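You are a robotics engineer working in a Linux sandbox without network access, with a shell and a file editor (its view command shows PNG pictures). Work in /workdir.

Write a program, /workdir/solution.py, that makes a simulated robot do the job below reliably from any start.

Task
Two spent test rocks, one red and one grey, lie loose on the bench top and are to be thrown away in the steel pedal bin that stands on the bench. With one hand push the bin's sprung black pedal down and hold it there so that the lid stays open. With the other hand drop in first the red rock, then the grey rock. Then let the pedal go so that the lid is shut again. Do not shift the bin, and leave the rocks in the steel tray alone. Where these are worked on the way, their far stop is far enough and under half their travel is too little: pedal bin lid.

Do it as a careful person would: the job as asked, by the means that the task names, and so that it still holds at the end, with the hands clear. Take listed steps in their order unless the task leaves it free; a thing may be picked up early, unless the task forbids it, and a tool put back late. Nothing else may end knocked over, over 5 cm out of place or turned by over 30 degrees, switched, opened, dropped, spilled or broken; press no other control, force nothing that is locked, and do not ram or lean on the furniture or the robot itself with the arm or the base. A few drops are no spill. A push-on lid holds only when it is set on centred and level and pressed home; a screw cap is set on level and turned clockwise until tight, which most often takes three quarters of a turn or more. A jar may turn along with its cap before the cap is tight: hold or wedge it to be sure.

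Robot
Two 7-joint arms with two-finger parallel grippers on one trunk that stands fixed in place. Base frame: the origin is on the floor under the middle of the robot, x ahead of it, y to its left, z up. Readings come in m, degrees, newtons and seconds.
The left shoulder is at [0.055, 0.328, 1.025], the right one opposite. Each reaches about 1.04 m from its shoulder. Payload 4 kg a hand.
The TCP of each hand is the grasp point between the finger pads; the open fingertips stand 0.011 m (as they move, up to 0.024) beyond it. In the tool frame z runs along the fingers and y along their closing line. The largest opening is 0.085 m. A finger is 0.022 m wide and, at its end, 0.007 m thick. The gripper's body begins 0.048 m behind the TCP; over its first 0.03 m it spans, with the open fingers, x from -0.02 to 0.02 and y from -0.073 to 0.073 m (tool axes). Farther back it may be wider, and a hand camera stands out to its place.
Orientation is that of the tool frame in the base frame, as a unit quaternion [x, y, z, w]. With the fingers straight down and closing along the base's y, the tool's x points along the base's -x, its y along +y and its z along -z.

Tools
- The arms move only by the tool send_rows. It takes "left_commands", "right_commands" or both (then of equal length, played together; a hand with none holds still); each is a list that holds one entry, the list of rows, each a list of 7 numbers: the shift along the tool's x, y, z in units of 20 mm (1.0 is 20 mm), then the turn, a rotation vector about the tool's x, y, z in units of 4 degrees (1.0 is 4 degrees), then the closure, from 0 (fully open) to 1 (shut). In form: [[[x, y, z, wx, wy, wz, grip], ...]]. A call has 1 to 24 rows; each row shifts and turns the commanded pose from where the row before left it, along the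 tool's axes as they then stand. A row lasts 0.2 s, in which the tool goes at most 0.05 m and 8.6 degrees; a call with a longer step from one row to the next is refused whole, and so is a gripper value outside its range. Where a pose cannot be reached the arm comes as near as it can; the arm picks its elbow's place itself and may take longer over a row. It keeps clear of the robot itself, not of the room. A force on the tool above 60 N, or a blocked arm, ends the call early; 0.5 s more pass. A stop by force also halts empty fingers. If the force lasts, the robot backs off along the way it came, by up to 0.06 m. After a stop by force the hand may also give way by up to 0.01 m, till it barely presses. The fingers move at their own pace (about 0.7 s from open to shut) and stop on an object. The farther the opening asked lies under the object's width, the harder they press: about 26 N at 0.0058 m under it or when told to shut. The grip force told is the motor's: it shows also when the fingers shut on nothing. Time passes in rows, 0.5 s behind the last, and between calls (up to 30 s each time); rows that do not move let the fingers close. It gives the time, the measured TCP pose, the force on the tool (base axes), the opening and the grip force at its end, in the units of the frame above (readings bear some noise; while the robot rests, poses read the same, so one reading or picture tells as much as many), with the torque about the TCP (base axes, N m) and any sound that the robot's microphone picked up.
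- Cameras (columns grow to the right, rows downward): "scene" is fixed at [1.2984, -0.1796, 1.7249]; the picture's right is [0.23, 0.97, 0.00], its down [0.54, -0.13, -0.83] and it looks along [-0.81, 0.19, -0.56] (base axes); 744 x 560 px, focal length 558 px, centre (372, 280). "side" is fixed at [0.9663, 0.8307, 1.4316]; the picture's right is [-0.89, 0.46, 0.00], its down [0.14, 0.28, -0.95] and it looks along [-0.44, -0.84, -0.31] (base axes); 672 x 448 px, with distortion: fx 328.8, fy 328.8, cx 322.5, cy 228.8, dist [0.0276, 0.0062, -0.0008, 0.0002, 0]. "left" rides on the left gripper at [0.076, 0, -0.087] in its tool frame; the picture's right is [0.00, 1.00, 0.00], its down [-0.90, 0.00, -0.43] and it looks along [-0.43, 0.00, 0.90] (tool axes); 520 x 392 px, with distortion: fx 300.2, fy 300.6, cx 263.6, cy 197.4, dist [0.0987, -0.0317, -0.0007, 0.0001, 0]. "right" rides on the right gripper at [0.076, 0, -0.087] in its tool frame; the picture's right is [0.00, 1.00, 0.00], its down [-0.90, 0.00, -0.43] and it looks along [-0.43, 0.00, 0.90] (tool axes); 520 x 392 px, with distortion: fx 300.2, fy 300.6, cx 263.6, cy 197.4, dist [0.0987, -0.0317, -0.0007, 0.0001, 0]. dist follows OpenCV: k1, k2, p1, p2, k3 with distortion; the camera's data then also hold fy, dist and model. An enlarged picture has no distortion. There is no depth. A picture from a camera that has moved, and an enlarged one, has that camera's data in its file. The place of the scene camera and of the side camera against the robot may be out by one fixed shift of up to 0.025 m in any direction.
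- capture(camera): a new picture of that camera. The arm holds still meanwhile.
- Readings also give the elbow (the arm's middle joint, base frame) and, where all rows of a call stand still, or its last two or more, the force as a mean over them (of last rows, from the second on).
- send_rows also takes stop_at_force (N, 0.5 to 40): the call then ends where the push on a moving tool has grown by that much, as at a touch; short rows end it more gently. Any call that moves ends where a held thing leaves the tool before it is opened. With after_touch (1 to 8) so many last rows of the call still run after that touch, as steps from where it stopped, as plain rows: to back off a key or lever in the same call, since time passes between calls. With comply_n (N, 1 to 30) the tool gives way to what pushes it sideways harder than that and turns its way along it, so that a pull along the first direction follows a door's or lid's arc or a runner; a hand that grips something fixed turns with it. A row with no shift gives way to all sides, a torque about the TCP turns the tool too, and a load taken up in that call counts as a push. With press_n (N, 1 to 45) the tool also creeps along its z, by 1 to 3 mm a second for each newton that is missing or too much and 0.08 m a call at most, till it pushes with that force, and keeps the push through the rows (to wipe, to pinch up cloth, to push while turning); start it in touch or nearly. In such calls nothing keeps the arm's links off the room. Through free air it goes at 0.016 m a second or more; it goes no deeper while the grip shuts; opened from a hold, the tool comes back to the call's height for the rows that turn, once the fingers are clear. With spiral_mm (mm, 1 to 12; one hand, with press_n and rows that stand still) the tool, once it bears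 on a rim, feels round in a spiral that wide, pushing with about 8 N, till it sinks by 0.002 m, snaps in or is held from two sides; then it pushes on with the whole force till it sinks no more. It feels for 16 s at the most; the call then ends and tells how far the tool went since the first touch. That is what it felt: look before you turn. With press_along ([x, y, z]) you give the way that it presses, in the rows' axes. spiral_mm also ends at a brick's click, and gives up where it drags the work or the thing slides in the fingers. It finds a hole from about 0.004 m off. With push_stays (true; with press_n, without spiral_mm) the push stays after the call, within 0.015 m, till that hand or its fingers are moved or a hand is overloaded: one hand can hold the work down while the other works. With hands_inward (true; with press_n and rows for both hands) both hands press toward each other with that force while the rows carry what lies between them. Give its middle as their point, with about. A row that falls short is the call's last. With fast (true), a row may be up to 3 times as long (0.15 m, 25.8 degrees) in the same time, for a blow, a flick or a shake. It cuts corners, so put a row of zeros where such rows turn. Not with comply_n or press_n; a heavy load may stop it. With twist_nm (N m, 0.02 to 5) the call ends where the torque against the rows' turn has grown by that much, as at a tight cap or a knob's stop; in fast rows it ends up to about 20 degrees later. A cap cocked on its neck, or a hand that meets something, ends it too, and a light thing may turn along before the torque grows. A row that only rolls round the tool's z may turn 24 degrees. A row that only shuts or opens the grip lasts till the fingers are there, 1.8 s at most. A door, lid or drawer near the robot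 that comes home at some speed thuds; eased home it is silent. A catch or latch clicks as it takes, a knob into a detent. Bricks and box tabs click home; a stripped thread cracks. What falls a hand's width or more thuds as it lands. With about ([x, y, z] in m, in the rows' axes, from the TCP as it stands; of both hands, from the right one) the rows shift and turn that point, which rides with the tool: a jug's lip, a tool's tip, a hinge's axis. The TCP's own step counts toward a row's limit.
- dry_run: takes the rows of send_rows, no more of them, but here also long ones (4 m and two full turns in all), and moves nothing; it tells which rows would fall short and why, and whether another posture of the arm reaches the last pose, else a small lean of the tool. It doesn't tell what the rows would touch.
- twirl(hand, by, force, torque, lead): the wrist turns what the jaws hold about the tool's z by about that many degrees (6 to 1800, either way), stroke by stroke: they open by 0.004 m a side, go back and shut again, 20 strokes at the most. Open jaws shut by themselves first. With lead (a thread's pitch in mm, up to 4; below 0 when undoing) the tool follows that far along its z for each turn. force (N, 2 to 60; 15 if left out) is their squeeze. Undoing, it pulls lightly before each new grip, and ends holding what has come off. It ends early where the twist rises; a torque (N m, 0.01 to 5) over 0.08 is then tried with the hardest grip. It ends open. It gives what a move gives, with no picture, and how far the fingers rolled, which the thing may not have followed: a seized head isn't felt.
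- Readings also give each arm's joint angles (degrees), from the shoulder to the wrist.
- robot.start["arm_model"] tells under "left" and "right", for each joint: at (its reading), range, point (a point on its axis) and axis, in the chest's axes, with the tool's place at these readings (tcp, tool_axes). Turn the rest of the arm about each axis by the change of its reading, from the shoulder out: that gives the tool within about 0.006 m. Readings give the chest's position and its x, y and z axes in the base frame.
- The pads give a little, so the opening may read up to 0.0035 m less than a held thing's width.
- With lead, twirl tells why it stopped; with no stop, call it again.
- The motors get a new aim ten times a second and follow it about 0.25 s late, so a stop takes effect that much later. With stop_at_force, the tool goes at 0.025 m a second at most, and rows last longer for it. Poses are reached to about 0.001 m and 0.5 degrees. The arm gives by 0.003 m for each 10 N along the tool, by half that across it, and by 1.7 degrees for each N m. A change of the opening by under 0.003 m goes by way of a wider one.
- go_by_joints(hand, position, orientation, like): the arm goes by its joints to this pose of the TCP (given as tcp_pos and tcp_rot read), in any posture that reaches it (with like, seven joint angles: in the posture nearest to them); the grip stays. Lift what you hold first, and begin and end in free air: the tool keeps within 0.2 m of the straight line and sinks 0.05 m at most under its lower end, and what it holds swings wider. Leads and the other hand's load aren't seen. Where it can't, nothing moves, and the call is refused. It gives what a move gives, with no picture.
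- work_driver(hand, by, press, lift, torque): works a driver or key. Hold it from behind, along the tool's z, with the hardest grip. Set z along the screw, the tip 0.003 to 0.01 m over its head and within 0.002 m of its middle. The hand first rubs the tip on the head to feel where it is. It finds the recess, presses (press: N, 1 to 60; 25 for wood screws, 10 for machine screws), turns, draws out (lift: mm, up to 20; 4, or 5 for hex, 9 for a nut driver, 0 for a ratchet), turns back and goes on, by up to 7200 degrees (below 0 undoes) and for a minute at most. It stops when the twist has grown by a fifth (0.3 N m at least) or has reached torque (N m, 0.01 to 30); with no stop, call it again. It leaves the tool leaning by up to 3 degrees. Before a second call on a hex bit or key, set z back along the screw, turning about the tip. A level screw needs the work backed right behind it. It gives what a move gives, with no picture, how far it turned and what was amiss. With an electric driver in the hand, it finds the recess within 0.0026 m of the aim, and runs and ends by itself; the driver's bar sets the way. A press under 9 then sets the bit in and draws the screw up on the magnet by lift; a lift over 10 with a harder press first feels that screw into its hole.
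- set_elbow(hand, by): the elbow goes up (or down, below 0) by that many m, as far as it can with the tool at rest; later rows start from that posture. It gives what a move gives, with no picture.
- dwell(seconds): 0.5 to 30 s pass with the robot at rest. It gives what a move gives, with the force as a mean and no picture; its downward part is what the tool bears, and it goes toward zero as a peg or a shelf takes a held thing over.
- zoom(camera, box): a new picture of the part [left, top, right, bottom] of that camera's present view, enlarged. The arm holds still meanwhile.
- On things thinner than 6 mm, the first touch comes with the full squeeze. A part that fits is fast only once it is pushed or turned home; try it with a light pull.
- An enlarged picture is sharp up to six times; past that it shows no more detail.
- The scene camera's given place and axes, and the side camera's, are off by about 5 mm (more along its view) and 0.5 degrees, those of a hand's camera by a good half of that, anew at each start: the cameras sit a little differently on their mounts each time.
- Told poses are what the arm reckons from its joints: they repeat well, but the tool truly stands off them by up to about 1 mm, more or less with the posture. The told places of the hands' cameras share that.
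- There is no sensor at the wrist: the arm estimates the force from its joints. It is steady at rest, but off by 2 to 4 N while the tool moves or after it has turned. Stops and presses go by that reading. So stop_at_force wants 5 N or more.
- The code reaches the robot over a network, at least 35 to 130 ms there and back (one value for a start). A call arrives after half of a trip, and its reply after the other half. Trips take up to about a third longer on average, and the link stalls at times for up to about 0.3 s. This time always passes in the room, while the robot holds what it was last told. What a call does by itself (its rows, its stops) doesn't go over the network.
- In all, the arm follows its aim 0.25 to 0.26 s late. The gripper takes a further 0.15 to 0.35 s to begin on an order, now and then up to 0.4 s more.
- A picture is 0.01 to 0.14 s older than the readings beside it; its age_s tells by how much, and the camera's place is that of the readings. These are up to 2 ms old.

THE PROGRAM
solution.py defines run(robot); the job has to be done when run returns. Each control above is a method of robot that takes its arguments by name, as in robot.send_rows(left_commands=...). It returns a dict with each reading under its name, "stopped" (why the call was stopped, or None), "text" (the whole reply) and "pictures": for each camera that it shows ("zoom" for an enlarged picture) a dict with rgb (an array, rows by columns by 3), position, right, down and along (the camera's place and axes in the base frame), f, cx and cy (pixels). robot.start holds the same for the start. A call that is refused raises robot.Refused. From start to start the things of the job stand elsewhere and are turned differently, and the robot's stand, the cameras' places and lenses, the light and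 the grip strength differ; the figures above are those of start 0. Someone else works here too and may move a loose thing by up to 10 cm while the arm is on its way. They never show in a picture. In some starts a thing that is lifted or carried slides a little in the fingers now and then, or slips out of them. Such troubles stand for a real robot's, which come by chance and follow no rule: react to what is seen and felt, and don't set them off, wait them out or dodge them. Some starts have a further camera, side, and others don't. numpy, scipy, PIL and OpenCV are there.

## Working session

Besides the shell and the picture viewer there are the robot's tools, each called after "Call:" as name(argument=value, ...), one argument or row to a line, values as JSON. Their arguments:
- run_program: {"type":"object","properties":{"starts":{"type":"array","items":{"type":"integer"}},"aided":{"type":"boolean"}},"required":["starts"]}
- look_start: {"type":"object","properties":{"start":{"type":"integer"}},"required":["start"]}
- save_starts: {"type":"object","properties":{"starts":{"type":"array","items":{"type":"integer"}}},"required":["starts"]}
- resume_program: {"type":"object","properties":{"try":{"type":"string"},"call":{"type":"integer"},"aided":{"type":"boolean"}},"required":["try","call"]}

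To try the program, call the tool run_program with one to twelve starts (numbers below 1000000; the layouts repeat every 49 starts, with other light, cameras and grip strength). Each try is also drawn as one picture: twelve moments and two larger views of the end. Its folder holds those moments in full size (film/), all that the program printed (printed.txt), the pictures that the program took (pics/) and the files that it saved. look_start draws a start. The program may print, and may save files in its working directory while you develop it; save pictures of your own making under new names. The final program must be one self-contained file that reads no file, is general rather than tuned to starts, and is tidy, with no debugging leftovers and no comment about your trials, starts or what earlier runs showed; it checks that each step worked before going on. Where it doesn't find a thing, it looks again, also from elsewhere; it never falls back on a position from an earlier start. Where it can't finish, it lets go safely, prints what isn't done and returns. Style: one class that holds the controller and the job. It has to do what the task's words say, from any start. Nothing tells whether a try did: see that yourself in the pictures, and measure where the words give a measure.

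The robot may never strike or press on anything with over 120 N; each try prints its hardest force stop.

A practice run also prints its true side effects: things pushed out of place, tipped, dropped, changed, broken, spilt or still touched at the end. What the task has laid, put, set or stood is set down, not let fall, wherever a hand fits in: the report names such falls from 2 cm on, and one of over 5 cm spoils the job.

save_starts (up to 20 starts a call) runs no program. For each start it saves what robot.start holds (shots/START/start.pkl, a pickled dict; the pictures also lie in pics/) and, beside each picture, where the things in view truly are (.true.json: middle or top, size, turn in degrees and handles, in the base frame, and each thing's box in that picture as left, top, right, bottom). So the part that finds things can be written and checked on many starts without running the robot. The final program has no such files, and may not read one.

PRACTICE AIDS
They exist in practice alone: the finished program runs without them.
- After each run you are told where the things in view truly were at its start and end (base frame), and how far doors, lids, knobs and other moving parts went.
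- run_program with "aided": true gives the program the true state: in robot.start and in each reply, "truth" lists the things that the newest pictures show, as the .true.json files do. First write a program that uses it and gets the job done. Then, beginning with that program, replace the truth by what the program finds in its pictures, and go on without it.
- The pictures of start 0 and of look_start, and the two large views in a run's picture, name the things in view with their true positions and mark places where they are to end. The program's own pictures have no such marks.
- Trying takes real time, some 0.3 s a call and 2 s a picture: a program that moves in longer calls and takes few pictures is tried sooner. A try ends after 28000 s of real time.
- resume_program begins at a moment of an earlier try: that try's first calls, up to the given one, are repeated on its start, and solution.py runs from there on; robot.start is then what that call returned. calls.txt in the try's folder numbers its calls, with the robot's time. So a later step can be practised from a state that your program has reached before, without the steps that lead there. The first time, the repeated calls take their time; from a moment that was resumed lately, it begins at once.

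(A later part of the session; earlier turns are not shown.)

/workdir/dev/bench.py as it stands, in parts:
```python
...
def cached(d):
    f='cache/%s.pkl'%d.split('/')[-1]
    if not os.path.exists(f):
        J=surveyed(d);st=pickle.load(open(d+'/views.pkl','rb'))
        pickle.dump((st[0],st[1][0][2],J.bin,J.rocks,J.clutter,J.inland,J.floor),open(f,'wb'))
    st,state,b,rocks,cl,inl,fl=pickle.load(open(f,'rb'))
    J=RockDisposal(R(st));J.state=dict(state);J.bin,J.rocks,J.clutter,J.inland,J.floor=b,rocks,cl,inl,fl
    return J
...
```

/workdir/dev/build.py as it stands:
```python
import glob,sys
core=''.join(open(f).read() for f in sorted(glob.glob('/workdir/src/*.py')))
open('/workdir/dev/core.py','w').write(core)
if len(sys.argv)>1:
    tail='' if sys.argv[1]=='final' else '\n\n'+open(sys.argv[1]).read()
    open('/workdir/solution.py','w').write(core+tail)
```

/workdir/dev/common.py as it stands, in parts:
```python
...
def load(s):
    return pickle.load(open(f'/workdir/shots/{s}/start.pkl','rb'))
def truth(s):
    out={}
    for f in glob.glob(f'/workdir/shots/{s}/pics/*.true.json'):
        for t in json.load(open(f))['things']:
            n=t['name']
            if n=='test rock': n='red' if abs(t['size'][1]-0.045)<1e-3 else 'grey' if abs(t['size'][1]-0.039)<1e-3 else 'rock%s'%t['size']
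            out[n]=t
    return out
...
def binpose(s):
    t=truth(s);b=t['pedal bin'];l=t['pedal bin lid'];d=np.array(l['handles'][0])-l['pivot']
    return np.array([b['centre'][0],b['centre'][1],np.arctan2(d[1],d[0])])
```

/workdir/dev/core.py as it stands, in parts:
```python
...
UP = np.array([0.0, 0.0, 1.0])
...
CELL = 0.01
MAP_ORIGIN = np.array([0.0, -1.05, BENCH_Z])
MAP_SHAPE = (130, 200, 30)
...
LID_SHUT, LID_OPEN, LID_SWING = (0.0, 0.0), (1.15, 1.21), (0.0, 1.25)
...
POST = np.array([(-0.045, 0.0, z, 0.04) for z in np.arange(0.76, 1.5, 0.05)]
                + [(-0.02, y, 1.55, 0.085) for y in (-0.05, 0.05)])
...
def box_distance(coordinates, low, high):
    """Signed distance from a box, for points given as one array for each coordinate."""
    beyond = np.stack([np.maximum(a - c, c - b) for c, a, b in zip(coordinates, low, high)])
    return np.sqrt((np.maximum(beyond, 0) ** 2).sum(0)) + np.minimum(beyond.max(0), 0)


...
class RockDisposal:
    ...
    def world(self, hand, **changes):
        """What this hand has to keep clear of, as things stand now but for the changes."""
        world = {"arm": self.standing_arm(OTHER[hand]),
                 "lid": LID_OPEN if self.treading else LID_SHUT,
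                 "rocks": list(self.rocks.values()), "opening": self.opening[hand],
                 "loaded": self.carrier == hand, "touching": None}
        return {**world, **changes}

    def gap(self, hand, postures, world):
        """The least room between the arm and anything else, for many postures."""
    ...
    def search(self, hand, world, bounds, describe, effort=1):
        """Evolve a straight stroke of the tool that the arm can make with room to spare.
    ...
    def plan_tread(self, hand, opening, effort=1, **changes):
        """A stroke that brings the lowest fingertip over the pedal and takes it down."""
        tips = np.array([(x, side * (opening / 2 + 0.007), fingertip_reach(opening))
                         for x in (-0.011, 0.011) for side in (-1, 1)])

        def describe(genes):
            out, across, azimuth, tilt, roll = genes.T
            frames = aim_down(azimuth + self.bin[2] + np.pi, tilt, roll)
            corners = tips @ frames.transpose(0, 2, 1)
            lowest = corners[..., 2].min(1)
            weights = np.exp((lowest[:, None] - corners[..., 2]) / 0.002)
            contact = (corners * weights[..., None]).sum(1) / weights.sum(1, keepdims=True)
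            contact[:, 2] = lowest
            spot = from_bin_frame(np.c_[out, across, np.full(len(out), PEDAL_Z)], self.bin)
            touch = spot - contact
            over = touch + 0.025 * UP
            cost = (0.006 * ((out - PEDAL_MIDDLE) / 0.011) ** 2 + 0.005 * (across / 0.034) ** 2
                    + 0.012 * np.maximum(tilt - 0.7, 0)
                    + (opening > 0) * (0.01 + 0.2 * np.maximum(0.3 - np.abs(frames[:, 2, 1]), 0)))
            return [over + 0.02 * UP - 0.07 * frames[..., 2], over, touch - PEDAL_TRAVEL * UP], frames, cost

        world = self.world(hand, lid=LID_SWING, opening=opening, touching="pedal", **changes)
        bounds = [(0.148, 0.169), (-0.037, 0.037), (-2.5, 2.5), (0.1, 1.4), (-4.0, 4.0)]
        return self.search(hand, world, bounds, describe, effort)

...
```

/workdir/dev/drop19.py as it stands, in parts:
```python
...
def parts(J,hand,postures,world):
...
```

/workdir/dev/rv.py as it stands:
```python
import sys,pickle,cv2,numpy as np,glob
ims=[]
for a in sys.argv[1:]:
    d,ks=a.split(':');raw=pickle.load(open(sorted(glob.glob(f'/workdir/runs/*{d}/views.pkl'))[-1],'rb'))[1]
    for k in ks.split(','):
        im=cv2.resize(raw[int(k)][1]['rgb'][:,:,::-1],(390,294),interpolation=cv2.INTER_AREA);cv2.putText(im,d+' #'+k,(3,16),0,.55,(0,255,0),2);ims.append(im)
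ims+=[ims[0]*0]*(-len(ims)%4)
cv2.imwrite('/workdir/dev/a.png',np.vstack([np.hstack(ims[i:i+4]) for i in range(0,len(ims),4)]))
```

```bash
cd /workdir && cat > dev/tail_probe.py <<'E'
def run(robot):
    def show(r,tag):
        c=robot.capture(camera='scene')
        print(tag,'%.1f'%r['t'],r['right_tcp_pos'][2],r['right_ft_force'],[l for l in r['text'].split('\n') if 'heard' in l],[ (t.get('centre'),t.get('turn_deg',t.get('yaw_deg'))) for t in c.get('truth',[]) if t['name'] in('pedal bin','test rock')])
        return c
    r=robot.start;c=show(r,'start');print([t for t in c['truth'] if t['name']=='pedal bin'])
    for k in range(3): r=robot.dwell(seconds=2);show(r,'dwell')
    f=Rotation.from_quat(r['right_tcp_rot']).as_matrix()
    r=robot.send_rows(right_commands=[[(.04*UP@f/20/.02).tolist()+[0,0,0,1.]]*20]);show(r,'up')
    for k in range(3): r=robot.dwell(seconds=5);show(r,'dwell')
E
python3 dev/build.py dev/tail_probe.py
```

```text
(no output)
```

Call:
resume_program(
  try="015_start87",
  call=79,
  aided=true,
)

```text
start 87: the program ran to its end; ended at 197 s after 15 calls; force stops 0; side effects: bin was pushed out of place; rock is still touched; picture: runs/018_start87/film.png
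truly, at the start (base frame, m): pedal bin lid middle [0.719, -0.287, 1.138], turned to -0.0 degrees (shut 0.0, open 94.0); test rock middle [0.523, -0.059, 0.789], turned -108.0 degrees; pedal bin middle [0.719, -0.288, 0.947], turned 167.0 degrees; test rock middle [0.622, 0.071, 0.789], turned 48.0 degrees
truly, at the end (base frame, m): pedal bin lid middle [0.778, -0.396, 1.139], turned to -0.0 degrees (shut 0.0, open 94.0); test rock middle [0.771, -0.334, 0.808], turned -121.0 degrees; pedal bin middle [0.779, -0.398, 0.948], turned 166.0 degrees; test rock middle [0.613, 0.063, 0.898], turned 47.0 degrees; soil tamper middle [0.74, -0.046, 0.842], turned -90.0 degrees; pedal middle [0.815, -0.253, 0.814], turned to 0.0 degrees (shut 0.0, open 6.0); sleeved rod middle [0.91, -0.07, 0.855], turned 60.0 degrees; sleeved rod middle [0.97, -0.07, 0.855], turned -100.0 degrees; sleeved rod middle [0.91, 0.05, 0.855], turned -40.0 degrees; rod rack middle [0.94, 0.02, 0.796], turned -90.0 degrees; weighing cup middle [0.98, -0.21, 0.815], turned -90.0 degrees; sleeved rod middle [0.97, -0.01, 0.855], turned -150.0 degrees; sleeved rod middle [0.97, 0.05, 0.855], turned 160.0 degrees; sleeved rod middle [0.97, 0.11, 0.855], turned 110.0 degrees; bench scale tare button middle [0.929, -0.437, 0.794], slid to -0.0 (shut 0.0, open 0.002); bench scale middle [1.014, -0.381, 0.784], turned -89.0 degrees
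truly, parts that move: pedal bin lid turns from 0 (shut) to 94 (open) degrees: -0 at the start, -0 to 68.4 on the way, -0 at the end; pedal turns from 0 (shut) to 6 (open) degrees: -0 at the start, -0 to 6.5 on the way, 0 at the end; bench scale tare button slides from 0 (shut) to 2 (open) mm: -0 at the start, -0 to -0 on the way, -0 at the end
start 166.5 0.8094 [0.1, 1.7, 13.8] [] [([0.71, -0.222, 0.808], None), ([0.719, -0.288, 0.948], None), ([0.614, 0.064, 0.898], None)]
[{'name': 'pedal bin', 'centre': [0.719, -0.288, 0.948], 'size': [0.25, 0.25, 0.345], 'yaw': 166.0, 'tilt': 0, 'foot_top_z': [0.775, 1.122]}]
dwell 169.2 0.8094 [0.0, 1.1, 12.6] [] [([0.71, -0.222, 0.808], None), ([0.718, -0.288, 0.948], None), ([0.614, 0.064, 0.898], None)]
dwell 171.9 0.8093 [0.1, 1.8, 10.6] [] [([0.71, -0.222, 0.808], None), ([0.718, -0.288, 0.949], None), ([0.614, 0.064, 0.898], None)]
dwell 174.6 0.8094 [0.1, 1.0, 15.1] [] [([0.71, -0.222, 0.808], None), ([0.718, -0.288, 0.948], None), ([0.614, 0.064, 0.898], None)]
up 179.3 0.8388 [1.0, 0.6, -0.1] ['heard: thud'] [([0.725, -0.232, 0.808], None), ([0.743, -0.296, 0.949], None), ([0.613, 0.063, 0.898], None)]
dwell 185.0 0.8382 [1.2, 0.7, -0.8] [] [([0.759, -0.292, 0.808], None), ([0.775, -0.354, 0.949], None), ([0.613, 0.063, 0.898], None)]
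dwell 190.9 0.8381 [1.4, 1.6, -0.6] [] [([0.769, -0.327, 0.808], None), ([0.778, -0.391, 0.949], None), ([0.613, 0.063, 0.898], None)]
dwell 196.6 0.8381 [-0.6, 1.3, -1.0] [] [([0.771, -0.334, 0.808], None), ([0.779, -0.397, 0.949], None), ([0.613, 0.063, 0.898], None)]
```

```bash
cd /workdir/dev && python3 - <<'E'
import pickle,cv2,numpy as np
ims=[]
for d,k in (('015_start87',16),('015_start77',None),('013_start33',None),('015_start86',None),('013_start32',None),('013_start36',None)):
    raw=pickle.load(open(f'../runs/{d}/views.pkl','rb'))[1]
    L=open(f'../runs/{d}/log.txt').read().split('> drop grey')[-1]
    import re
    k=int(re.search(r'look \w+ #(\d+)',L)[1])
    im=raw[k][1]['rgb'][:,:,::-1].astype(float);im=(255*(im/255)**.6).astype(np.uint8);cv2.putText(im,d,(3,16),0,.55,(0,255,0),2);ims.append(im)
cv2.imwrite('a.png',np.vstack([np.hstack(ims[:3]),np.hstack(ims[3:])]))
E
ls ../runs/018_start87 ../runs/018_start87/pics | head -30; cat ../runs/018_start87/pics/*true.json 2>/dev/null | head -c 1500
```

```text
../runs/018_start87:
calls.txt
film
film.png
pics
printed.txt
solution.py

../runs/018_start87/pics:
100_scene.json
100_scene.png
102_scene.json
102_scene.png
104_scene.json
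104_scene.png
106_scene.json
106_scene.png
108_scene.json
108_scene.png
110_scene.json
110_scene.png
112_scene.json
112_scene.png
114_scene.json
114_scene.png
```

View /workdir/dev/a.png

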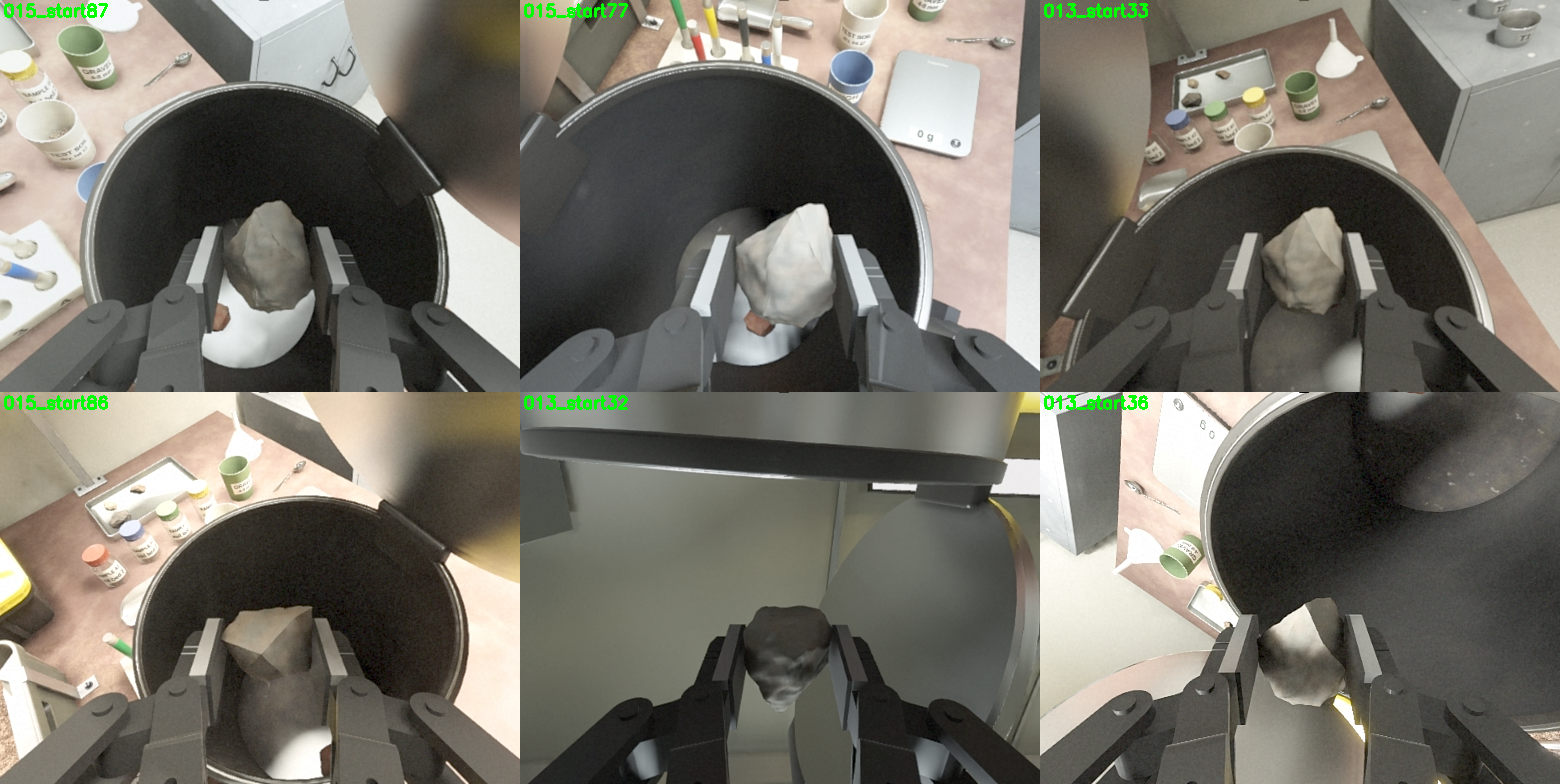

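```bash
cd /workdir && cat > dev/tail_probe.py <<'E'
def run(robot):
    for k in range(4):
        r=robot.dwell(seconds=0.5);c=robot.capture(camera='scene')
        print(r['right_ft_force'],[{k:v for k,v in t.items() if k not in('size','name','box')} for t in c['truth'] if t['name'] in('pedal bin','test rock') and t['centre'][1]<0])
    print([t for t in c['truth'] if t['name']=='pedal'])
E
python3 dev/build.py dev/tail_probe.py; cd dev; python3 -c "
from common import *
t=truth(0)
for k in('red','grey','pedal'): print(t.get(k))"
```

```text
{'name': 'test rock', 'centre': [0.442, 0.249, 0.789], 'size': [0.048, 0.045, 0.028], 'yaw': 36.0, 'tilt': 4, 'foot_top_z': [0.772, 0.805], 'box': [190, 148, 220, 179]}
{'name': 'test rock', 'centre': [0.618, 0.338, 0.789], 'size': [0.049, 0.039, 0.029], 'yaw': 29.0, 'tilt': 5, 'foot_top_z': [0.772, 0.806], 'box': [252, 246, 275, 271]}
{'name': 'pedal', 'centre': [0.561, -0.199, 0.814], 'handles': [[0.558, -0.2, 0.819]], 'moves': 'turns', 'axis': [0.21, -0.98, 0.0], 'pivot': [0.801, -0.148, 0.811], 'now': -0.0, 'shut_open': [0.0, 6.0]}
```

Call:
resume_program(
  try="015_start87",
  call=79,
  aided=true,
)

```text
start 87: the program ran to its end; ended at 171 s after 8 calls; force stops 0; side effects: rock is still touched; bin pedal is still touched; picture: runs/019_start87/film.png
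truly, at the start (base frame, m): pedal bin lid middle [0.719, -0.287, 1.138], turned to -0.0 degrees (shut 0.0, open 94.0); test rock middle [0.523, -0.059, 0.789], turned -108.0 degrees; pedal bin middle [0.719, -0.288, 0.947], turned 167.0 degrees; test rock middle [0.622, 0.071, 0.789], turned 48.0 degrees
truly, at the end (base frame, m): pedal bin lid middle [0.696, -0.376, 1.247], turned to 68.3 degrees (shut 0.0, open 94.0); test rock middle [0.71, -0.222, 0.808], turned -121.0 degrees; pedal bin middle [0.718, -0.288, 0.948], turned 166.0 degrees; test rock middle [0.614, 0.064, 0.898], turned 47.0 degrees; pedal middle [0.754, -0.145, 0.786], turned to 6.5 degrees (shut 0.0, open 6.0); soil tamper middle [0.74, -0.046, 0.842], turned -90.0 degrees; sleeved rod middle [0.91, -0.07, 0.855], turned 60.0 degrees; sleeved rod middle [0.97, -0.07, 0.855], turned -100.0 degrees; sleeved rod middle [0.91, 0.05, 0.855], turned -40.0 degrees; rod rack middle [0.94, 0.02, 0.796], turned -90.0 degrees; weighing cup middle [0.98, -0.21, 0.815], turned -90.0 degrees; sleeved rod middle [0.97, -0.01, 0.855], turned -150.0 degrees; sleeved rod middle [0.97, 0.05, 0.855], turned 160.0 degrees; sleeved rod middle [0.97, 0.11, 0.855], turned 110.0 degrees; bench scale tare button middle [0.924, -0.435, 0.794], slid to -0.0 (shut 0.0, open 0.002); bench scale middle [1.01, -0.38, 0.784], turned -90.0 degrees
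truly, parts that move: pedal bin lid turns from 0 (shut) to 94 (open) degrees: -0 at the start, -0 to 68.4 on the way, 68.3 at the end; pedal turns from 0 (shut) to 6 (open) degrees: 6.5 at the start, 6.5 to 6.5 on the way, 6.5 at the end; bench scale tare button slides from 0 (shut) to 2 (open) mm: -0 at the start, -0 to -0 on the way, -0 at the end
[0.5, 1.2, 11.7] [{'centre': [0.71, -0.222, 0.808], 'yaw': -121.0, 'tilt': 153, 'foot_top_z': [0.78, 0.835]}, {'centre': [0.718, -0.288, 0.948], 'yaw': 166.0, 'tilt': 0, 'foot_top_z': [0.775, 1.122]}]
[0.8, 1.0, 12.9] [{'centre': [0.71, -0.222, 0.808], 'yaw': -121.0, 'tilt': 153, 'foot_top_z': [0.78, 0.835]}, {'centre': [0.718, -0.288, 0.948], 'yaw': 166.0, 'tilt': 0, 'foot_top_z': [0.775, 1.122]}]
[1.1, 0.2, 13.7] [{'centre': [0.71, -0.222, 0.808], 'yaw': -121.0, 'tilt': 153, 'foot_top_z': [0.78, 0.835]}, {'centre': [0.718, -0.287, 0.949], 'yaw': 166.0, 'tilt': 1, 'foot_top_z': [0.775, 1.123]}]
[2.3, -0.6, 10.6] [{'centre': [0.71, -0.222, 0.808], 'yaw': -121.0, 'tilt': 153, 'foot_top_z': [0.78, 0.835]}, {'centre': [0.718, -0.287, 0.949], 'yaw': 166.0, 'tilt': 1, 'foot_top_z': [0.775, 1.123]}]
[{'name': 'pedal', 'centre': [0.754, -0.145, 0.786], 'handles': [[0.755, -0.141, 0.791]], 'moves': 'turns', 'axis': [-0.97, 0.24, 0.0], 'pivot': [0.696, -0.381, 0.813], 'now': 6.5, 'shut_open': [0.0, 6.0]}]
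```

```bash
cd /workdir && cat > dev/tail_probe.py <<'E'
def run(robot):
    def show(r,tag):
        c=robot.capture(camera='scene')
        print(tag,'%.1f'%r['t'],r['right_ft_force'],[ (t['centre'],t['yaw'],t['tilt']) for t in c.get('truth',[]) if t['name'] in('pedal bin',)])
    for k in range(4): r=robot.dwell(seconds=.5);show(r,'dwell')
    f=Rotation.from_quat(r['right_tcp_rot']).as_matrix()
    r=robot.send_rows(right_commands=[[(.04*UP@f/20/.02).tolist()+[0,0,0,1.]]*20]);show(r,'up')
    r=robot.dwell(seconds=10);show(r,'dwell')
E
python3 dev/build.py dev/tail_probe.py
```

```text
(no output)
```

Call:
resume_program(
  try="015_start87",
  call=59,
  aided=true,
)

```text
start 87: the program ran to its end; ended at 149 s after 12 calls; force stops 0; side effects: rock is still touched; bin pedal is still touched; picture: runs/020_start87/film.png
truly, at the start (base frame, m): pedal bin lid middle [0.719, -0.287, 1.138], turned to -0.0 degrees (shut 0.0, open 94.0); test rock middle [0.523, -0.059, 0.789], turned -108.0 degrees; pedal bin middle [0.719, -0.288, 0.947], turned 167.0 degrees; test rock middle [0.622, 0.071, 0.789], turned 48.0 degrees
truly, at the end (base frame, m): pedal bin lid middle [0.719, -0.287, 1.138], turned to -0.0 degrees (shut 0.0, open 94.0); test rock middle [0.545, 0.166, 0.89], turned -80.0 degrees; pedal bin middle [0.719, -0.288, 0.947], turned 167.0 degrees; test rock middle [0.622, 0.071, 0.789], turned 48.0 degrees; pedal middle [0.753, -0.142, 0.814], turned to 0.0 degrees (shut 0.0, open 6.0); soil tamper middle [0.74, -0.046, 0.842], turned -90.0 degrees; sleeved rod middle [0.91, -0.07, 0.855], turned 60.0 degrees; sleeved rod middle [0.97, -0.07, 0.855], turned -100.0 degrees; sleeved rod middle [0.91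, 0.05, 0.855], turned -40.0 degrees; rod rack middle [0.94, 0.02, 0.796], turned -90.0 degrees; weighing cup middle [0.98, -0.21, 0.815], turned -90.0 degrees; sleeved rod middle [0.97, -0.01, 0.855], turned -150.0 degrees; sleeved rod middle [0.97, 0.05, 0.855], turned 160.0 degrees; sleeved rod middle [0.97, 0.11, 0.855], turned 110.0 degrees; bench scale tare button middle [0.924, -0.435, 0.794], slid to -0.0 (shut 0.0, open 0.002); bench scale middle [1.01, -0.38, 0.784], turned -90.0 degrees
truly, parts that move: pedal bin lid turns from 0 (shut) to 94 (open) degrees: -0 at the start, -0 to 68.2 on the way, -0 at the end; pedal turns from 0 (shut) to 6 (open) degrees: -0 at the start, -0 to 6.5 on the way, 0 at the end; bench scale tare button slides from 0 (shut) to 2 (open) mm: -0 at the start, -0 to -0 on the way, -0 at the end
dwell 130.2 [-5.3, -0.7, 14.8] [([0.719, -0.288, 0.947], 167.0, 0)]
dwell 131.4 [-5.6, -0.9, 15.2] [([0.719, -0.288, 0.947], 167.0, 0)]
dwell 132.6 [-5.3, -0.5, 15.4] [([0.719, -0.288, 0.947], 167.0, 0)]
dwell 133.8 [-4.9, -0.1, 15.2] [([0.719, -0.288, 0.947], 167.0, 0)]
up 138.6 [-1.2, 1.8, -1.3] [([0.719, -0.288, 0.947], 167.0, 0)]
dwell 149.3 [-1.4, 0.9, -0.4] [([0.719, -0.288, 0.947], 167.0, 0)]
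```

```bash
cd /workdir && python3 - <<'E'
import re
for d,z in (('013_start32','F.'),('013_start33','F.'),('013_start36','.S'),('013_start37','..'),('013_start38','..'),('013_start62','..'),('013_start68','F.'),('013_start75','..'),('015_start86','..'),('015_start87','F.'),('015_start117','..'),('015_start77','F.')):
    L=open(f'runs/{d}/log.txt').read();o=[]
    for n in('red','grey'):
        S=L.split('> drop '+n)[-1].split('drop '+n+'  ->')[0]
        P=min(re.findall(r'plan_drop .*cost (\S+) genes (.*)',S),key=lambda x:float(x[0]));g=eval(P[1]);o.append('depth %.2f tilt %.2f'%(g[2],g[4]))
    print(d,z,o)
E
```

```text
013_start32 F. ['depth -0.01 tilt 1.09', 'depth -0.04 tilt 1.49']
013_start33 F. ['depth 0.00 tilt 0.79', 'depth -0.03 tilt 1.04']
013_start36 .S ['depth 0.00 tilt 0.69', 'depth 0.01 tilt 0.54']
013_start37 .. ['depth -0.04 tilt 1.05', 'depth -0.05 tilt 1.01']
013_start38 .. ['depth -0.04 tilt 1.13', 'depth -0.04 tilt 1.00']
013_start62 .. ['depth -0.00 tilt 0.89', 'depth -0.01 tilt 1.04']
013_start68 F. ['depth -0.04 tilt 1.72', 'depth -0.04 tilt 1.74']
013_start75 .. ['depth -0.01 tilt 0.81', 'depth -0.05 tilt 0.88']
015_start86 .. ['depth -0.02 tilt 0.88', 'depth -0.04 tilt 1.04']
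015_start87 F. ['depth -0.06 tilt 1.03', 'depth -0.03 tilt 0.88']
015_start117 .. ['depth -0.02 tilt 1.44', 'depth -0.04 tilt 1.80']
015_start77 F. ['depth -0.04 tilt 0.88', 'depth -0.00 tilt 0.79']
```

```bash
cd /workdir/dev; export OMP_NUM_THREADS=1 OPENBLAS_NUM_THREADS=1; python3 build.py; cat > t35b.py <<'E'
from bench import *
h=sys.argv[1]
for d in ('015_start35','015_start84'):
  J=cached('../runs/'+d);base=J.clutter
  for relax in (0.,.012,.025,.2):
    J.clutter=base+relax
    for op in (0.,.085):
        p=min((J.plan_tread(h,op,e,arm=POST,rocks=[]) for e in(2,3)),key=lambda p:p['cost'])
        J.clutter=base;w=J.world(h,lid=LID_SWING,opening=op,touching='pedal',arm=POST,rocks=[]);g=J.gap(h,p['postures'],w);J.clutter=base+relax
        print(d,h,relax,op,'gap %.4f cost %.3f'%(p['gap'],p['cost']),g.round(3),p['genes'].round(2),np.degrees(p['postures'][-1]).round(),flush=True)
  print(parts(J,h,p['postures'],w))
E
python3 t35b.py right > b0.txt & python3 t35b.py left > b1.txt; wait; cat b0.txt b1.txt; python3 rv.py start35:4,5,6,7,8,9,10,3
```

```text
015_start35 right 0.0 0.0 gap -0.0113 cost 0.088 [ 0.011 -0.011 -0.011] [ 0.16 -0.04 -2.13  1.18 -2.16] [-14.  95. -55.  14. -15.  62.  37.]
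015_start35 right 0.0 0.085 gap -0.0144 cost 0.098 [-0.008 -0.014 -0.014] [ 0.16 -0.04 -2.31  1.14 -0.87] [ -7.  83.  -6.  28. -68.  53. -32.]
015_start35 right 0.012 0.0 gap -0.0076 cost 0.088 [ 0.009 -0.008 -0.008] [ 0.17 -0.04 -2.18  1.21 -2.24] [-14.  95. -51.  16. -21.  59.  44.]
015_start35 right 0.012 0.085 gap -0.0078 cost 0.090 [ 0.001 -0.013 -0.019] [ 0.16 -0.04 -2.23  1.2  -0.86] [-13.  96. -77.  16.   8.  55. -44.]
015_start35 right 0.025 0.0 gap -0.0073 cost 0.086 [ 0.012 -0.007 -0.009] [ 0.17 -0.04 -2.16  1.2  -2.19] [-10.  92.  -9.  15. -64.  65.  45.]
015_start35 right 0.025 0.085 gap -0.0051 cost 0.087 [ 0.004 -0.015 -0.022] [ 0.16 -0.04 -2.24  1.31 -0.91] [  -5.   91.   24.   19. -106.   67.  -24.]
015_start35 right 0.2 0.0 gap -0.0079 cost 0.086 [ 0.012 -0.008 -0.008] [ 0.16 -0.04 -2.14  1.2  -2.18] [ -11.   94.  -26.   12.  134.  -65. -138.]
015_start35 right 0.2 0.085 gap -0.0088 cost 0.090 [-0.001 -0.013 -0.017] [ 0.16 -0.04 -2.24  1.19 -0.85] [-14.  94. -67.  18.  -1.  53. -45.]
  ball 20 [0.0, 0.064, -0.04, 0.016] step 2 d -0.0073 at [0.115, -0.064, 0.805]
  ball 21 [0.0, 0.062, -0.064, 0.016] step 1 d -0.0067 at [0.103, -0.082, 0.87]
  ball 26 [-0.044, 0.008, -0.095, 0.018] step 1 d -0.0058 at [0.103, -0.086, 0.946]
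  ball 27 [-0.044, 0.008, -0.113, 0.018] step 1 d -0.0044 at [0.093, -0.099, 0.953]
  ball 22 [0.0, 0.06, -0.088, 0.016] step 1 d -0.0036 at [0.09, -0.1, 0.881]
  bench ball 20 0.0144 ; arm 0.2930
015_start84 right 0.0 0.0 gap -0.0096 cost 0.090 [ 0.01 -0.01 -0.01] [ 0.17 -0.04 -2.17  1.22 -2.21] [ -12.   94.  -29.   15.  135.  -63. -135.]
015_start84 right 0.0 0.085 gap -0.0119 cost 0.095 [-0.004 -0.012 -0.012] [ 0.16 -0.04 -2.28  1.18 -0.87] [ -6.  86.   5.  24. -80.  59. -31.]
015_start84 right 0.012 0.0 gap -0.0084 cost 0.090 [ 0.009 -0.008 -0.008] [ 0.17 -0.04 -2.18  1.2  -2.22] [-11.  93. -25.  14. -48.  63.  45.]
015_start84 right 0.012 0.085 gap -0.0069 cost 0.090 [ 0.001 -0.011 -0.015] [ 0.16 -0.04 -2.25  1.27 -0.88] [-10.  91. -20.  17. -59.  59. -30.]
015_start84 right 0.025 0.0 gap -0.0098 cost 0.090 [ 0.01 -0.01 -0.01] [ 0.16 -0.04 -2.17  1.19 -2.18] [-13.  97. -69.  13.  -1.  61.  36.]
015_start84 right 0.025 0.085 gap -0.0065 cost 0.090 [ 0.002 -0.011 -0.013] [ 0.16 -0.04 -2.25  1.28 -0.9 ] [ -7.  90.   5.  18. -86.  63. -26.]
015_start84 right 0.2 0.0 gap -0.0092 cost 0.090 [ 0.011 -0.009 -0.009] [ 0.16 -0.04 -2.17  1.22 -2.2 ] [ -11.   94.  -27.   13.  133.  -64. -136.]
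015_start84 right 0.2 0.085 gap -0.0110 cost 0.095 [-0.003 -0.011 -0.012] [ 0.16 -0.04 -2.25  1.15 -0.84] [-10.  90. -32.  16. -37.  57. -41.]
  ball 21 [0.0, 0.062, -0.064, 0.016] step 1 d -0.0083 at [0.102, -0.081, 0.873]
  ball 20 [0.0, 0.064, -0.04, 0.016] step 1 d -0.0078 at [0.114, -0.063, 0.862]
  ball 26 [-0.044, 0.008, -0.095, 0.018] step 1 d -0.0068 at [0.104, -0.083, 0.949]
  ball 27 [-0.044, 0.008, -0.113, 0.018] step 1 d -0.0059 at [0.094, -0.096, 0.956]
  ball 22 [0.0, 0.06, -0.088, 0.016] step 1 d -0.0053 at [0.089, -0.098, 0.884]
  bench ball 20 0.0160 ; arm 0.2896
015_start35 left 0.0 0.0 gap -0.0132 cost 0.089 [-0.003 -0.013 -0.013] [0.17 0.04 2.12 0.95 2.36] [  27.   87.   65.   25. -117.   52.   25.]
015_start35 left 0.0 0.085 gap -0.0120 cost 0.090 [-0.001 -0.012 -0.012] [0.16 0.04 2.22 1.1  0.89] [ 11.  84. -33.  30. -26.  20. -60.]
015_start35 left 0.012 0.0 gap -0.0101 cost 0.076 [ 0.003 -0.01  -0.022] [0.16 0.04 2.1  1.   2.2 ] [ 10.  84. -32.  28. -20.  30.  12.]
015_start35 left 0.012 0.085 gap -0.0046 cost 0.079 [ 0.    -0.014 -0.017] [0.16 0.04 2.19 1.1  0.89] [  8.  92. -73.  25.  35.  24. -84.]
015_start35 left 0.025 0.0 gap -0.0011 cost 0.064 [ 0.017 -0.006 -0.026] [0.16 0.04 2.   0.99 2.07] [ 13.  87. -17.  17. -37.  43.  11.]
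015_start35 left 0.025 0.085 gap -0.0019 cost 0.075 [-0.004 -0.018 -0.027] [0.16 0.04 2.15 1.14 0.86] [  22.   85.   32.   24. -104.   41.  -44.]
015_start35 left 0.2 0.0 gap 0.0043 cost 0.054 [ 0.015 -0.016 -0.046] [0.15 0.04 1.97 1.08 2.03] [  7.  94. -74.  18.  20.  40.   5.]
015_start35 left 0.2 0.085 gap 0.0031 cost 0.069 [-0.014 -0.026 -0.043] [0.16 0.04 2.07 1.27 0.98] [ 13.  88.  -5.  22. -82.  38. -23.]
  ball 12 [0.0, -0.064, -0.04, 0.016] step 2 d 0.0031 at [0.124, 0.073, 0.799]
  ball 18 [-0.044, -0.008, -0.095, 0.018] step 1 d 0.0032 at [0.105, 0.098, 0.938]
  ball 13 [0.0, -0.062, -0.064, 0.016] step 2 d 0.0079 at [0.115, 0.093, 0.808]
  ball 19 [-0.044, -0.008, -0.113, 0.018] step 1 d 0.0084 at [0.097, 0.113, 0.943]
  ball 15 [0.0, -0.048, -0.036, 0.019] step 2 d 0.0105 at [0.136, 0.07, 0.81]
  bench ball 12 0.0082 ; arm 0.2646
015_start84 left 0.0 0.0 gap -0.0101 cost 0.082 [ 0.007 -0.009 -0.01 ] [ 0.16  0.04  2.04  0.96 -0.82] [  16.   85.    4.   18.  -57.   44. -157.]
015_start84 left 0.0 0.085 gap -0.0122 cost 0.089 [-0.002 -0.012 -0.012] [0.16 0.04 2.22 1.05 0.88] [ 11.  84. -39.  28.  -5.  21. -77.]
015_start84 left 0.012 0.0 gap -0.0072 cost 0.070 [ 0.007 -0.007 -0.019] [0.16 0.04 2.07 0.98 2.16] [ 15.  81.  -6.  28. -52.  36.  19.]
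015_start84 left 0.012 0.085 gap -0.0062 cost 0.079 [-0.001 -0.016 -0.018] [0.16 0.04 2.18 1.07 0.83] [ 13.  84. -21.  26. -39.  26. -61.]
015_start84 left 0.025 0.0 gap -0.0005 cost 0.060 [ 0.016 -0.005 -0.025] [0.16 0.04 2.02 1.01 2.11] [ 12.  85. -17.  23. -41.  38.  16.]
015_start84 left 0.025 0.085 gap -0.0004 cost 0.072 [-0.005 -0.018 -0.025] [0.16 0.04 2.14 1.1  0.87] [  9.  91. -62.  21.  14.  27. -73.]
015_start84 left 0.2 0.0 gap 0.0048 cost 0.052 [ 0.015 -0.015 -0.049] [0.16 0.03 1.99 1.11 2.08] [  8.  89. -36.  22. -30.  37.  22.]
015_start84 left 0.2 0.085 gap 0.0046 cost 0.067 [-0.012 -0.023 -0.043] [0.17 0.04 2.09 1.27 0.96] [  5.  95. -70.  26.  -3.  24. -42.]
  ball 18 [-0.044, -0.008, -0.095, 0.018] step 1 d 0.0046 at [0.107, 0.097, 0.938]
  ball 12 [0.0, -0.064, -0.04, 0.016] step 2 d 0.0046 at [0.127, 0.072, 0.799]
  ball 13 [0.0, -0.062, -0.064, 0.016] step 2 d 0.0087 at [0.116, 0.092, 0.808]
  ball 19 [-0.044, -0.008, -0.113, 0.018] step 1 d 0.0091 at [0.099, 0.112, 0.944]
  ball 15 [0.0, -0.048, -0.036, 0.019] step 2 d 0.0125 at [0.138, 0.07, 0.81]
  bench ball 12 0.0084 ; arm 0.2745
```

View /workdir/dev/a.png

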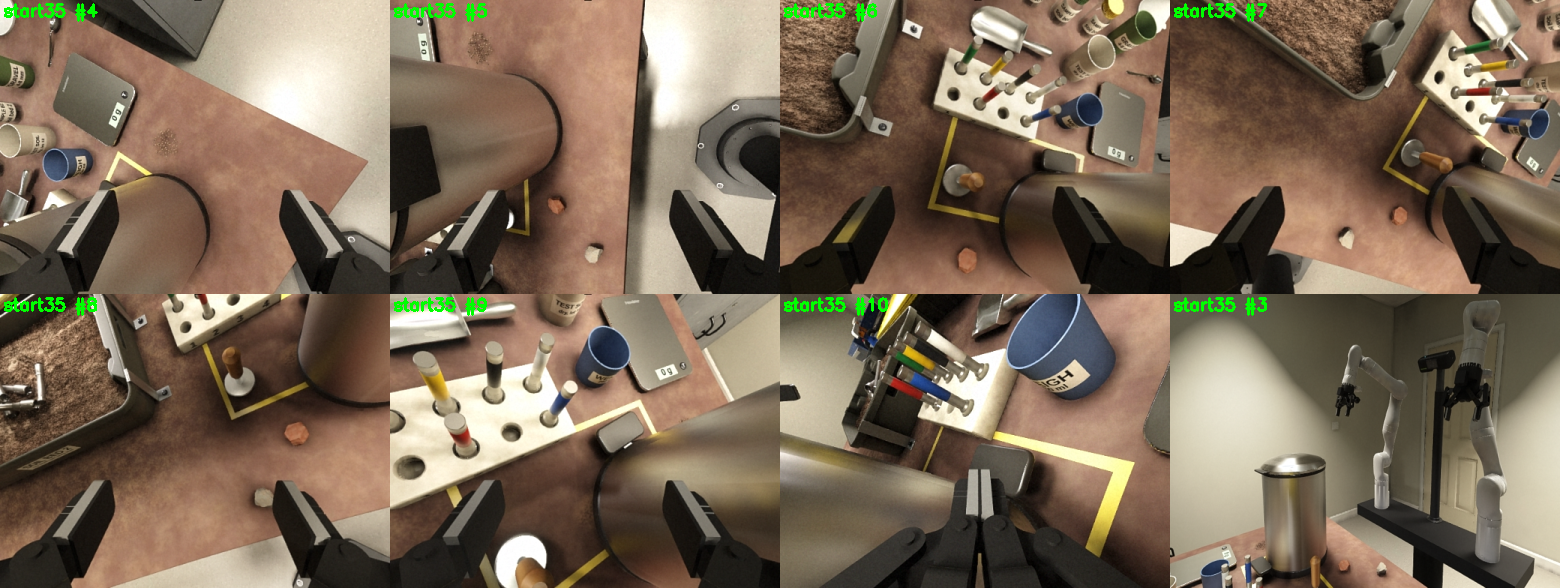

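```bash
cd /workdir && cat > dev/tail_probe.py <<'E'
import pickle
def run(robot):
    T={}
    for cam in ('scene','left','right','side'):
        for t in robot.capture(camera=cam)['truth']: T[(t['name'],tuple(t['centre']))]=t
    pickle.dump(list(T.values()),open('truth.pkl','wb'))
E
python3 dev/build.py dev/tail_probe.py; grep -n "look left #9" runs/015_start35/log.txt
```

```text
16:  45.1  30     look left #9
```

Call:
resume_program(
  try="015_start35",
  call=30,
  aided=true,
)

```text
start 35: the program ran to its end; ended at 45 s after 4 calls; force stops 0; side effects: none; picture: runs/021_start35/film.png
truly, at the start (base frame, m): pedal bin lid middle [0.746, -0.149, 1.138], turned to -0.0 degrees (shut 0.0, open 94.0); test rock middle [0.634, 0.034, 0.789], turned 172.0 degrees; pedal bin middle [0.745, -0.149, 0.947], turned 96.0 degrees; test rock middle [0.533, 0.138, 0.789], turned -138.0 degrees
truly, at the end (base frame, m): pedal bin lid middle [0.746, -0.149, 1.138], turned to -0.0 degrees (shut 0.0, open 94.0); test rock middle [0.634, 0.034, 0.789], turned 172.0 degrees; pedal bin middle [0.745, -0.149, 0.947], turned 96.0 degrees; test rock middle [0.533, 0.138, 0.789], turned -138.0 degrees; sleeved rod middle [0.96, 0.1, 0.855], turned -40.0 degrees; soil tamper middle [0.79, 0.094, 0.842], turned -90.0 degrees; sleeved rod middle [0.96, -0.02, 0.855], turned 60.0 degrees; sleeved rod middle [1.02, 0.04, 0.855], turned -150.0 degrees; sleeved rod middle [1.02, 0.1, 0.855], turned 160.0 degrees; sleeved rod middle [1.02, -0.02, 0.855], turned -100.0 degrees; sleeved rod middle [1.02, 0.16, 0.855], turned 110.0 degrees; rod rack middle [0.99, 0.07, 0.796], turned -90.0 degrees; pedal middle [0.894, -0.133, 0.814], turned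 to -0.0 degrees (shut 0.0, open 6.0); weighing cup middle [1.03, -0.16, 0.815], turned -90.0 degrees; soil scoop middle [1.16, 0.05, 0.796], turned -90.0 degrees; soil cup middle [1.17, -0.15, 0.823], turned -90.0 degrees
truly, parts that move: pedal bin lid turns from 0 (shut) to 94 (open) degrees: -0 at the start, -0 to -0 on the way, -0 at the end; pedal turns from 0 (shut) to 6 (open) degrees: -0 at the start, -0 to -0 on the way, -0 at the end
```

```bash
cd /workdir/dev; export OMP_NUM_THREADS=1 OPENBLAS_NUM_THREADS=1; cat > t35c.py <<'E'
from bench import *
T=pickle.load(open('../runs/021_start35/truth.pkl','rb'))
J=cached('../runs/015_start35');J.bin=binpose(35)
g=np.stack(np.meshgrid(*[np.arange(n) for n in MAP_SHAPE],indexing='ij'),-1)*CELL+MAP_ORIGIN;x,y,z=np.moveaxis(g,-1,0);D=np.full(MAP_SHAPE,.3)
seen=set()
for t in T:
    if t['name'] not in seen and sys.argv[1]=='left': print(t['name'],t['centre'],t.get('size'));seen.add(t['name'])
    if t['name'] in('pedal','pedal bin','pedal bin lid','test rock') or 'size' not in t: continue
    c,s=np.array(t['centre']),np.array(t['size']);r=np.hypot(x-c[0],y-c[1]);top=c[2]+s[2]/2
    if t['name']=='soil tamper': D=np.minimum(D,np.minimum(box_distance((r,z),(-1,0),(.016,top)),box_distance((r,z),(-1,0),(s[0]/2,.79))))
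    elif 'rod' in t['name'] and 'rack' not in t['name'] or 'cup' in t['name']: D=np.minimum(D,box_distance((r,z),(-1,0),(s[0]/2,top)))
    else: h=np.array([s[1],s[0]])/2;D=np.minimum(D,box_distance((x,y,z),(c[0]-h[0],c[1]-h[1],0),(c[0]+h[0],c[1]+h[1],top)))
D=np.minimum(D,box_distance((x,y,z),(.955,-.42,0),(1.15,-.24,.795)))
J.clutter=D;h=sys.argv[1]
for op in (0.,.04,.085):
    for k in range(2):
        p=J.plan_tread(h,op,4,arm=POST,rocks=[]);w=J.world(h,lid=LID_SWING,opening=op,touching='pedal',arm=POST,rocks=[])
        print(h,op,'gap %.4f cost %.3f'%(p['gap'],p['cost']),J.gap(h,p['postures'],w).round(3),p['genes'].round(3),np.degrees(p['postures'][-1]).round(),flush=True)
E
python3 t35c.py right > b0.txt & python3 t35c.py left > b1.txt; wait; cat b0.txt b1.txt
```

```text
right 0.0 gap -0.0187 cost 0.094 [ 0.002 -0.019 -0.019] [ 0.153 -0.037 -2.188  1.169  1.281] [  -4.   87.   26.   27. -100.   71. -148.]
right 0.0 gap -0.0093 cost 0.089 [ 0.01  -0.009 -0.009] [ 0.164 -0.037 -2.162  1.204 -2.204] [-12.  94. -31.  13. -41.  64.  43.]
right 0.04 gap -0.0061 cost 0.095 [ 0.009 -0.006 -0.006] [ 0.168 -0.037 -2.204  1.215 -0.776] [-12.  94. -49.  13. -23.  60. -42.]
right 0.04 gap -0.0091 cost 0.097 [ 0.009 -0.009 -0.009] [ 0.163 -0.037 -2.187  1.235 -0.77 ] [-13.  96. -58.  13. -15.  60. -42.]
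right 0.085 gap -0.0091 cost 0.092 [-0.001 -0.007 -0.009] [ 0.16  -0.037 -2.249  1.203 -0.85 ] [-11.  90. -28.  17. -46.  57. -36.]
right 0.085 gap -0.0125 cost 0.097 [-0.005 -0.013 -0.013] [ 0.16  -0.034 -2.258  1.175 -0.804] [-12.  91. -48.  17. -21.  54. -44.]
pedal bin lid [0.746, -0.149, 1.138] None
test rock [0.634, 0.034, 0.789] [0.048, 0.045, 0.028]
pedal bin [0.745, -0.149, 0.947] [0.25, 0.25, 0.345]
sleeved rod [0.96, 0.1, 0.855] [0.023, 0.023, 0.144]
soil tamper [0.79, 0.094, 0.842] [0.07, 0.07, 0.135]
rod rack [0.99, 0.07, 0.796] [0.25, 0.13, 0.042]
pedal [0.894, -0.133, 0.814] None
weighing cup [1.03, -0.16, 0.815] [0.08, 0.078, 0.08]
soil scoop [1.16, 0.05, 0.796] [0.219, 0.075, 0.041]
soil cup [1.17, -0.15, 0.823] [0.084, 0.082, 0.095]
left 0.0 gap -0.0042 cost 0.072 [ 0.005 -0.004 -0.004] [0.164 0.037 2.091 0.946 2.21 ] [ 10.  91. -76.  19.  42.  38.  -9.]
left 0.0 gap -0.0034 cost 0.070 [ 0.008 -0.003 -0.003] [0.16  0.037 2.046 0.934 2.169] [ 17.  85.  11.  15. -60.  46.  11.]
left 0.04 gap -0.0044 cost 0.078 [ 0.012 -0.004 -0.004] [0.158 0.037 2.087 0.999 0.729] [  9.  90. -66.  20.  26.  35. -87.]
left 0.04 gap -0.0030 cost 0.077 [ 0.012 -0.003 -0.003] [0.162 0.037 2.102 0.994 0.724] [  9.  92. -79.  19.  43.  36. -92.]
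left 0.085 gap -0.0020 cost 0.076 [ 0.008 -0.002 -0.002] [0.161 0.037 2.153 1.075 0.893] [ 10.  90. -57.  19.  11.  29. -74.]
left 0.085 gap -0.0025 cost 0.077 [ 0.007 -0.001 -0.002] [0.16  0.037 2.156 1.073 0.87 ] [ 10.  93. -82.  19.  44.  31. -84.]
```

```bash
cd /workdir/dev; export OMP_NUM_THREADS=1 OPENBLAS_NUM_THREADS=1; sed 's/(0.148, 0.169), (-0.037, 0.037)/(0.148, 0.172), (-0.041, 0.041)/; s/0.006 \* ((out - PEDAL_MIDDLE)/0.002 * ((out - PEDAL_MIDDLE)/' -i core.py; sed -i 's/for op in (0.,.04,.085)/for op in (0.,.025,.04,.06)/; s/if t\[.name.\] not in seen and.*//' t35c.py; python3 t35c.py right > b0.txt & python3 t35c.py left > b1.txt; wait; cat b0.txt b1.txt; python3 build.py
```

```text
right 0.0 gap -0.0068 cost 0.085 [ 0.005 -0.007 -0.007] [ 0.17  -0.039 -2.184  1.111 -2.263] [-12.  95. -67.  12.   4.  61.  36.]
right 0.0 gap -0.0060 cost 0.081 [ 0.01  -0.006 -0.006] [ 0.167 -0.041 -2.189  1.197 -2.219] [-15.  99. -85.  17.  17.  58.  35.]
right 0.025 gap -0.0070 cost 0.092 [ 0.012 -0.007 -0.007] [ 0.17  -0.041 -2.199  1.169 -0.761] [ -7.  90.   8.  16. -79.  66. -39.]
right 0.025 gap -0.0153 cost 0.099 [ 0.002 -0.015 -0.015] [ 0.155 -0.039 -2.183  1.251  1.334] [ -18.   93.  -55.   25.  -21.   55. -157.]
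right 0.04 gap -0.0096 cost 0.095 [ 0.011 -0.009 -0.01 ] [ 0.158 -0.041 -2.174  1.237 -0.806] [ -9.  91.  -0.  16. -76.  67. -33.]
right 0.04 gap -0.0060 cost 0.089 [ 0.01  -0.006 -0.006] [ 0.165 -0.041 -2.201  1.164 -0.773] [-13.  94. -61.  14.  -7.  59. -47.]
right 0.06 gap -0.0034 cost 0.083 [ 0.006 -0.003 -0.003] [ 0.169 -0.04  -2.253  1.196 -0.81 ] [-15.  97. -82.  18.  15.  53. -49.]
right 0.06 gap -0.0016 cost 0.080 [ 0.009 -0.002 -0.002] [ 0.168 -0.041 -2.24   1.228 -0.811] [-10.  90. -10.  17. -66.  61. -34.]
left 0.0 gap -0.0009 cost 0.068 [ 0.01  -0.001 -0.001] [0.169 0.041 2.109 0.924 2.183] [ 11.  91. -73.  16.  40.  40. -11.]
left 0.0 gap -0.0027 cost 0.068 [ 0.007 -0.003 -0.003] [0.162 0.04  2.076 0.925 2.194] [ 11.  91. -70.  16.  35.  41.  -7.]
left 0.025 gap -0.0022 cost 0.077 [ 0.017 -0.002 -0.002] [0.165 0.041 2.091 0.963 0.693] [ 10.  92. -77.  17.  41.  39. -94.]
left 0.025 gap -0.0040 cost 0.080 [ 0.016 -0.004 -0.004] [0.159 0.039 2.054 0.968 0.688] [ 10.  90. -65.  16.  24.  40. -87.]
left 0.04 gap -0.0017 cost 0.074 [ 0.014 -0.002 -0.002] [0.16  0.041 2.096 0.974 0.722] [ 17.  84.   5.  19. -58.  41. -70.]
left 0.04 gap 0.0031 cost 0.071 [0.017 0.003 0.003] [0.172 0.041 2.142 0.97  0.751] [ 15.  86. -15.  15. -31.  38. -79.]
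left 0.06 gap 0.0019 cost 0.070 [0.013 0.002 0.002] [0.163 0.041 2.131 0.995 0.768] [ 15.  86. -11.  16. -38.  37. -73.]
left 0.06 gap -0.0020 cost 0.074 [ 0.012 -0.002 -0.002] [0.156 0.041 2.105 1.007 0.776] [ 10.  89. -59.  19.  18.  34. -83.]
```

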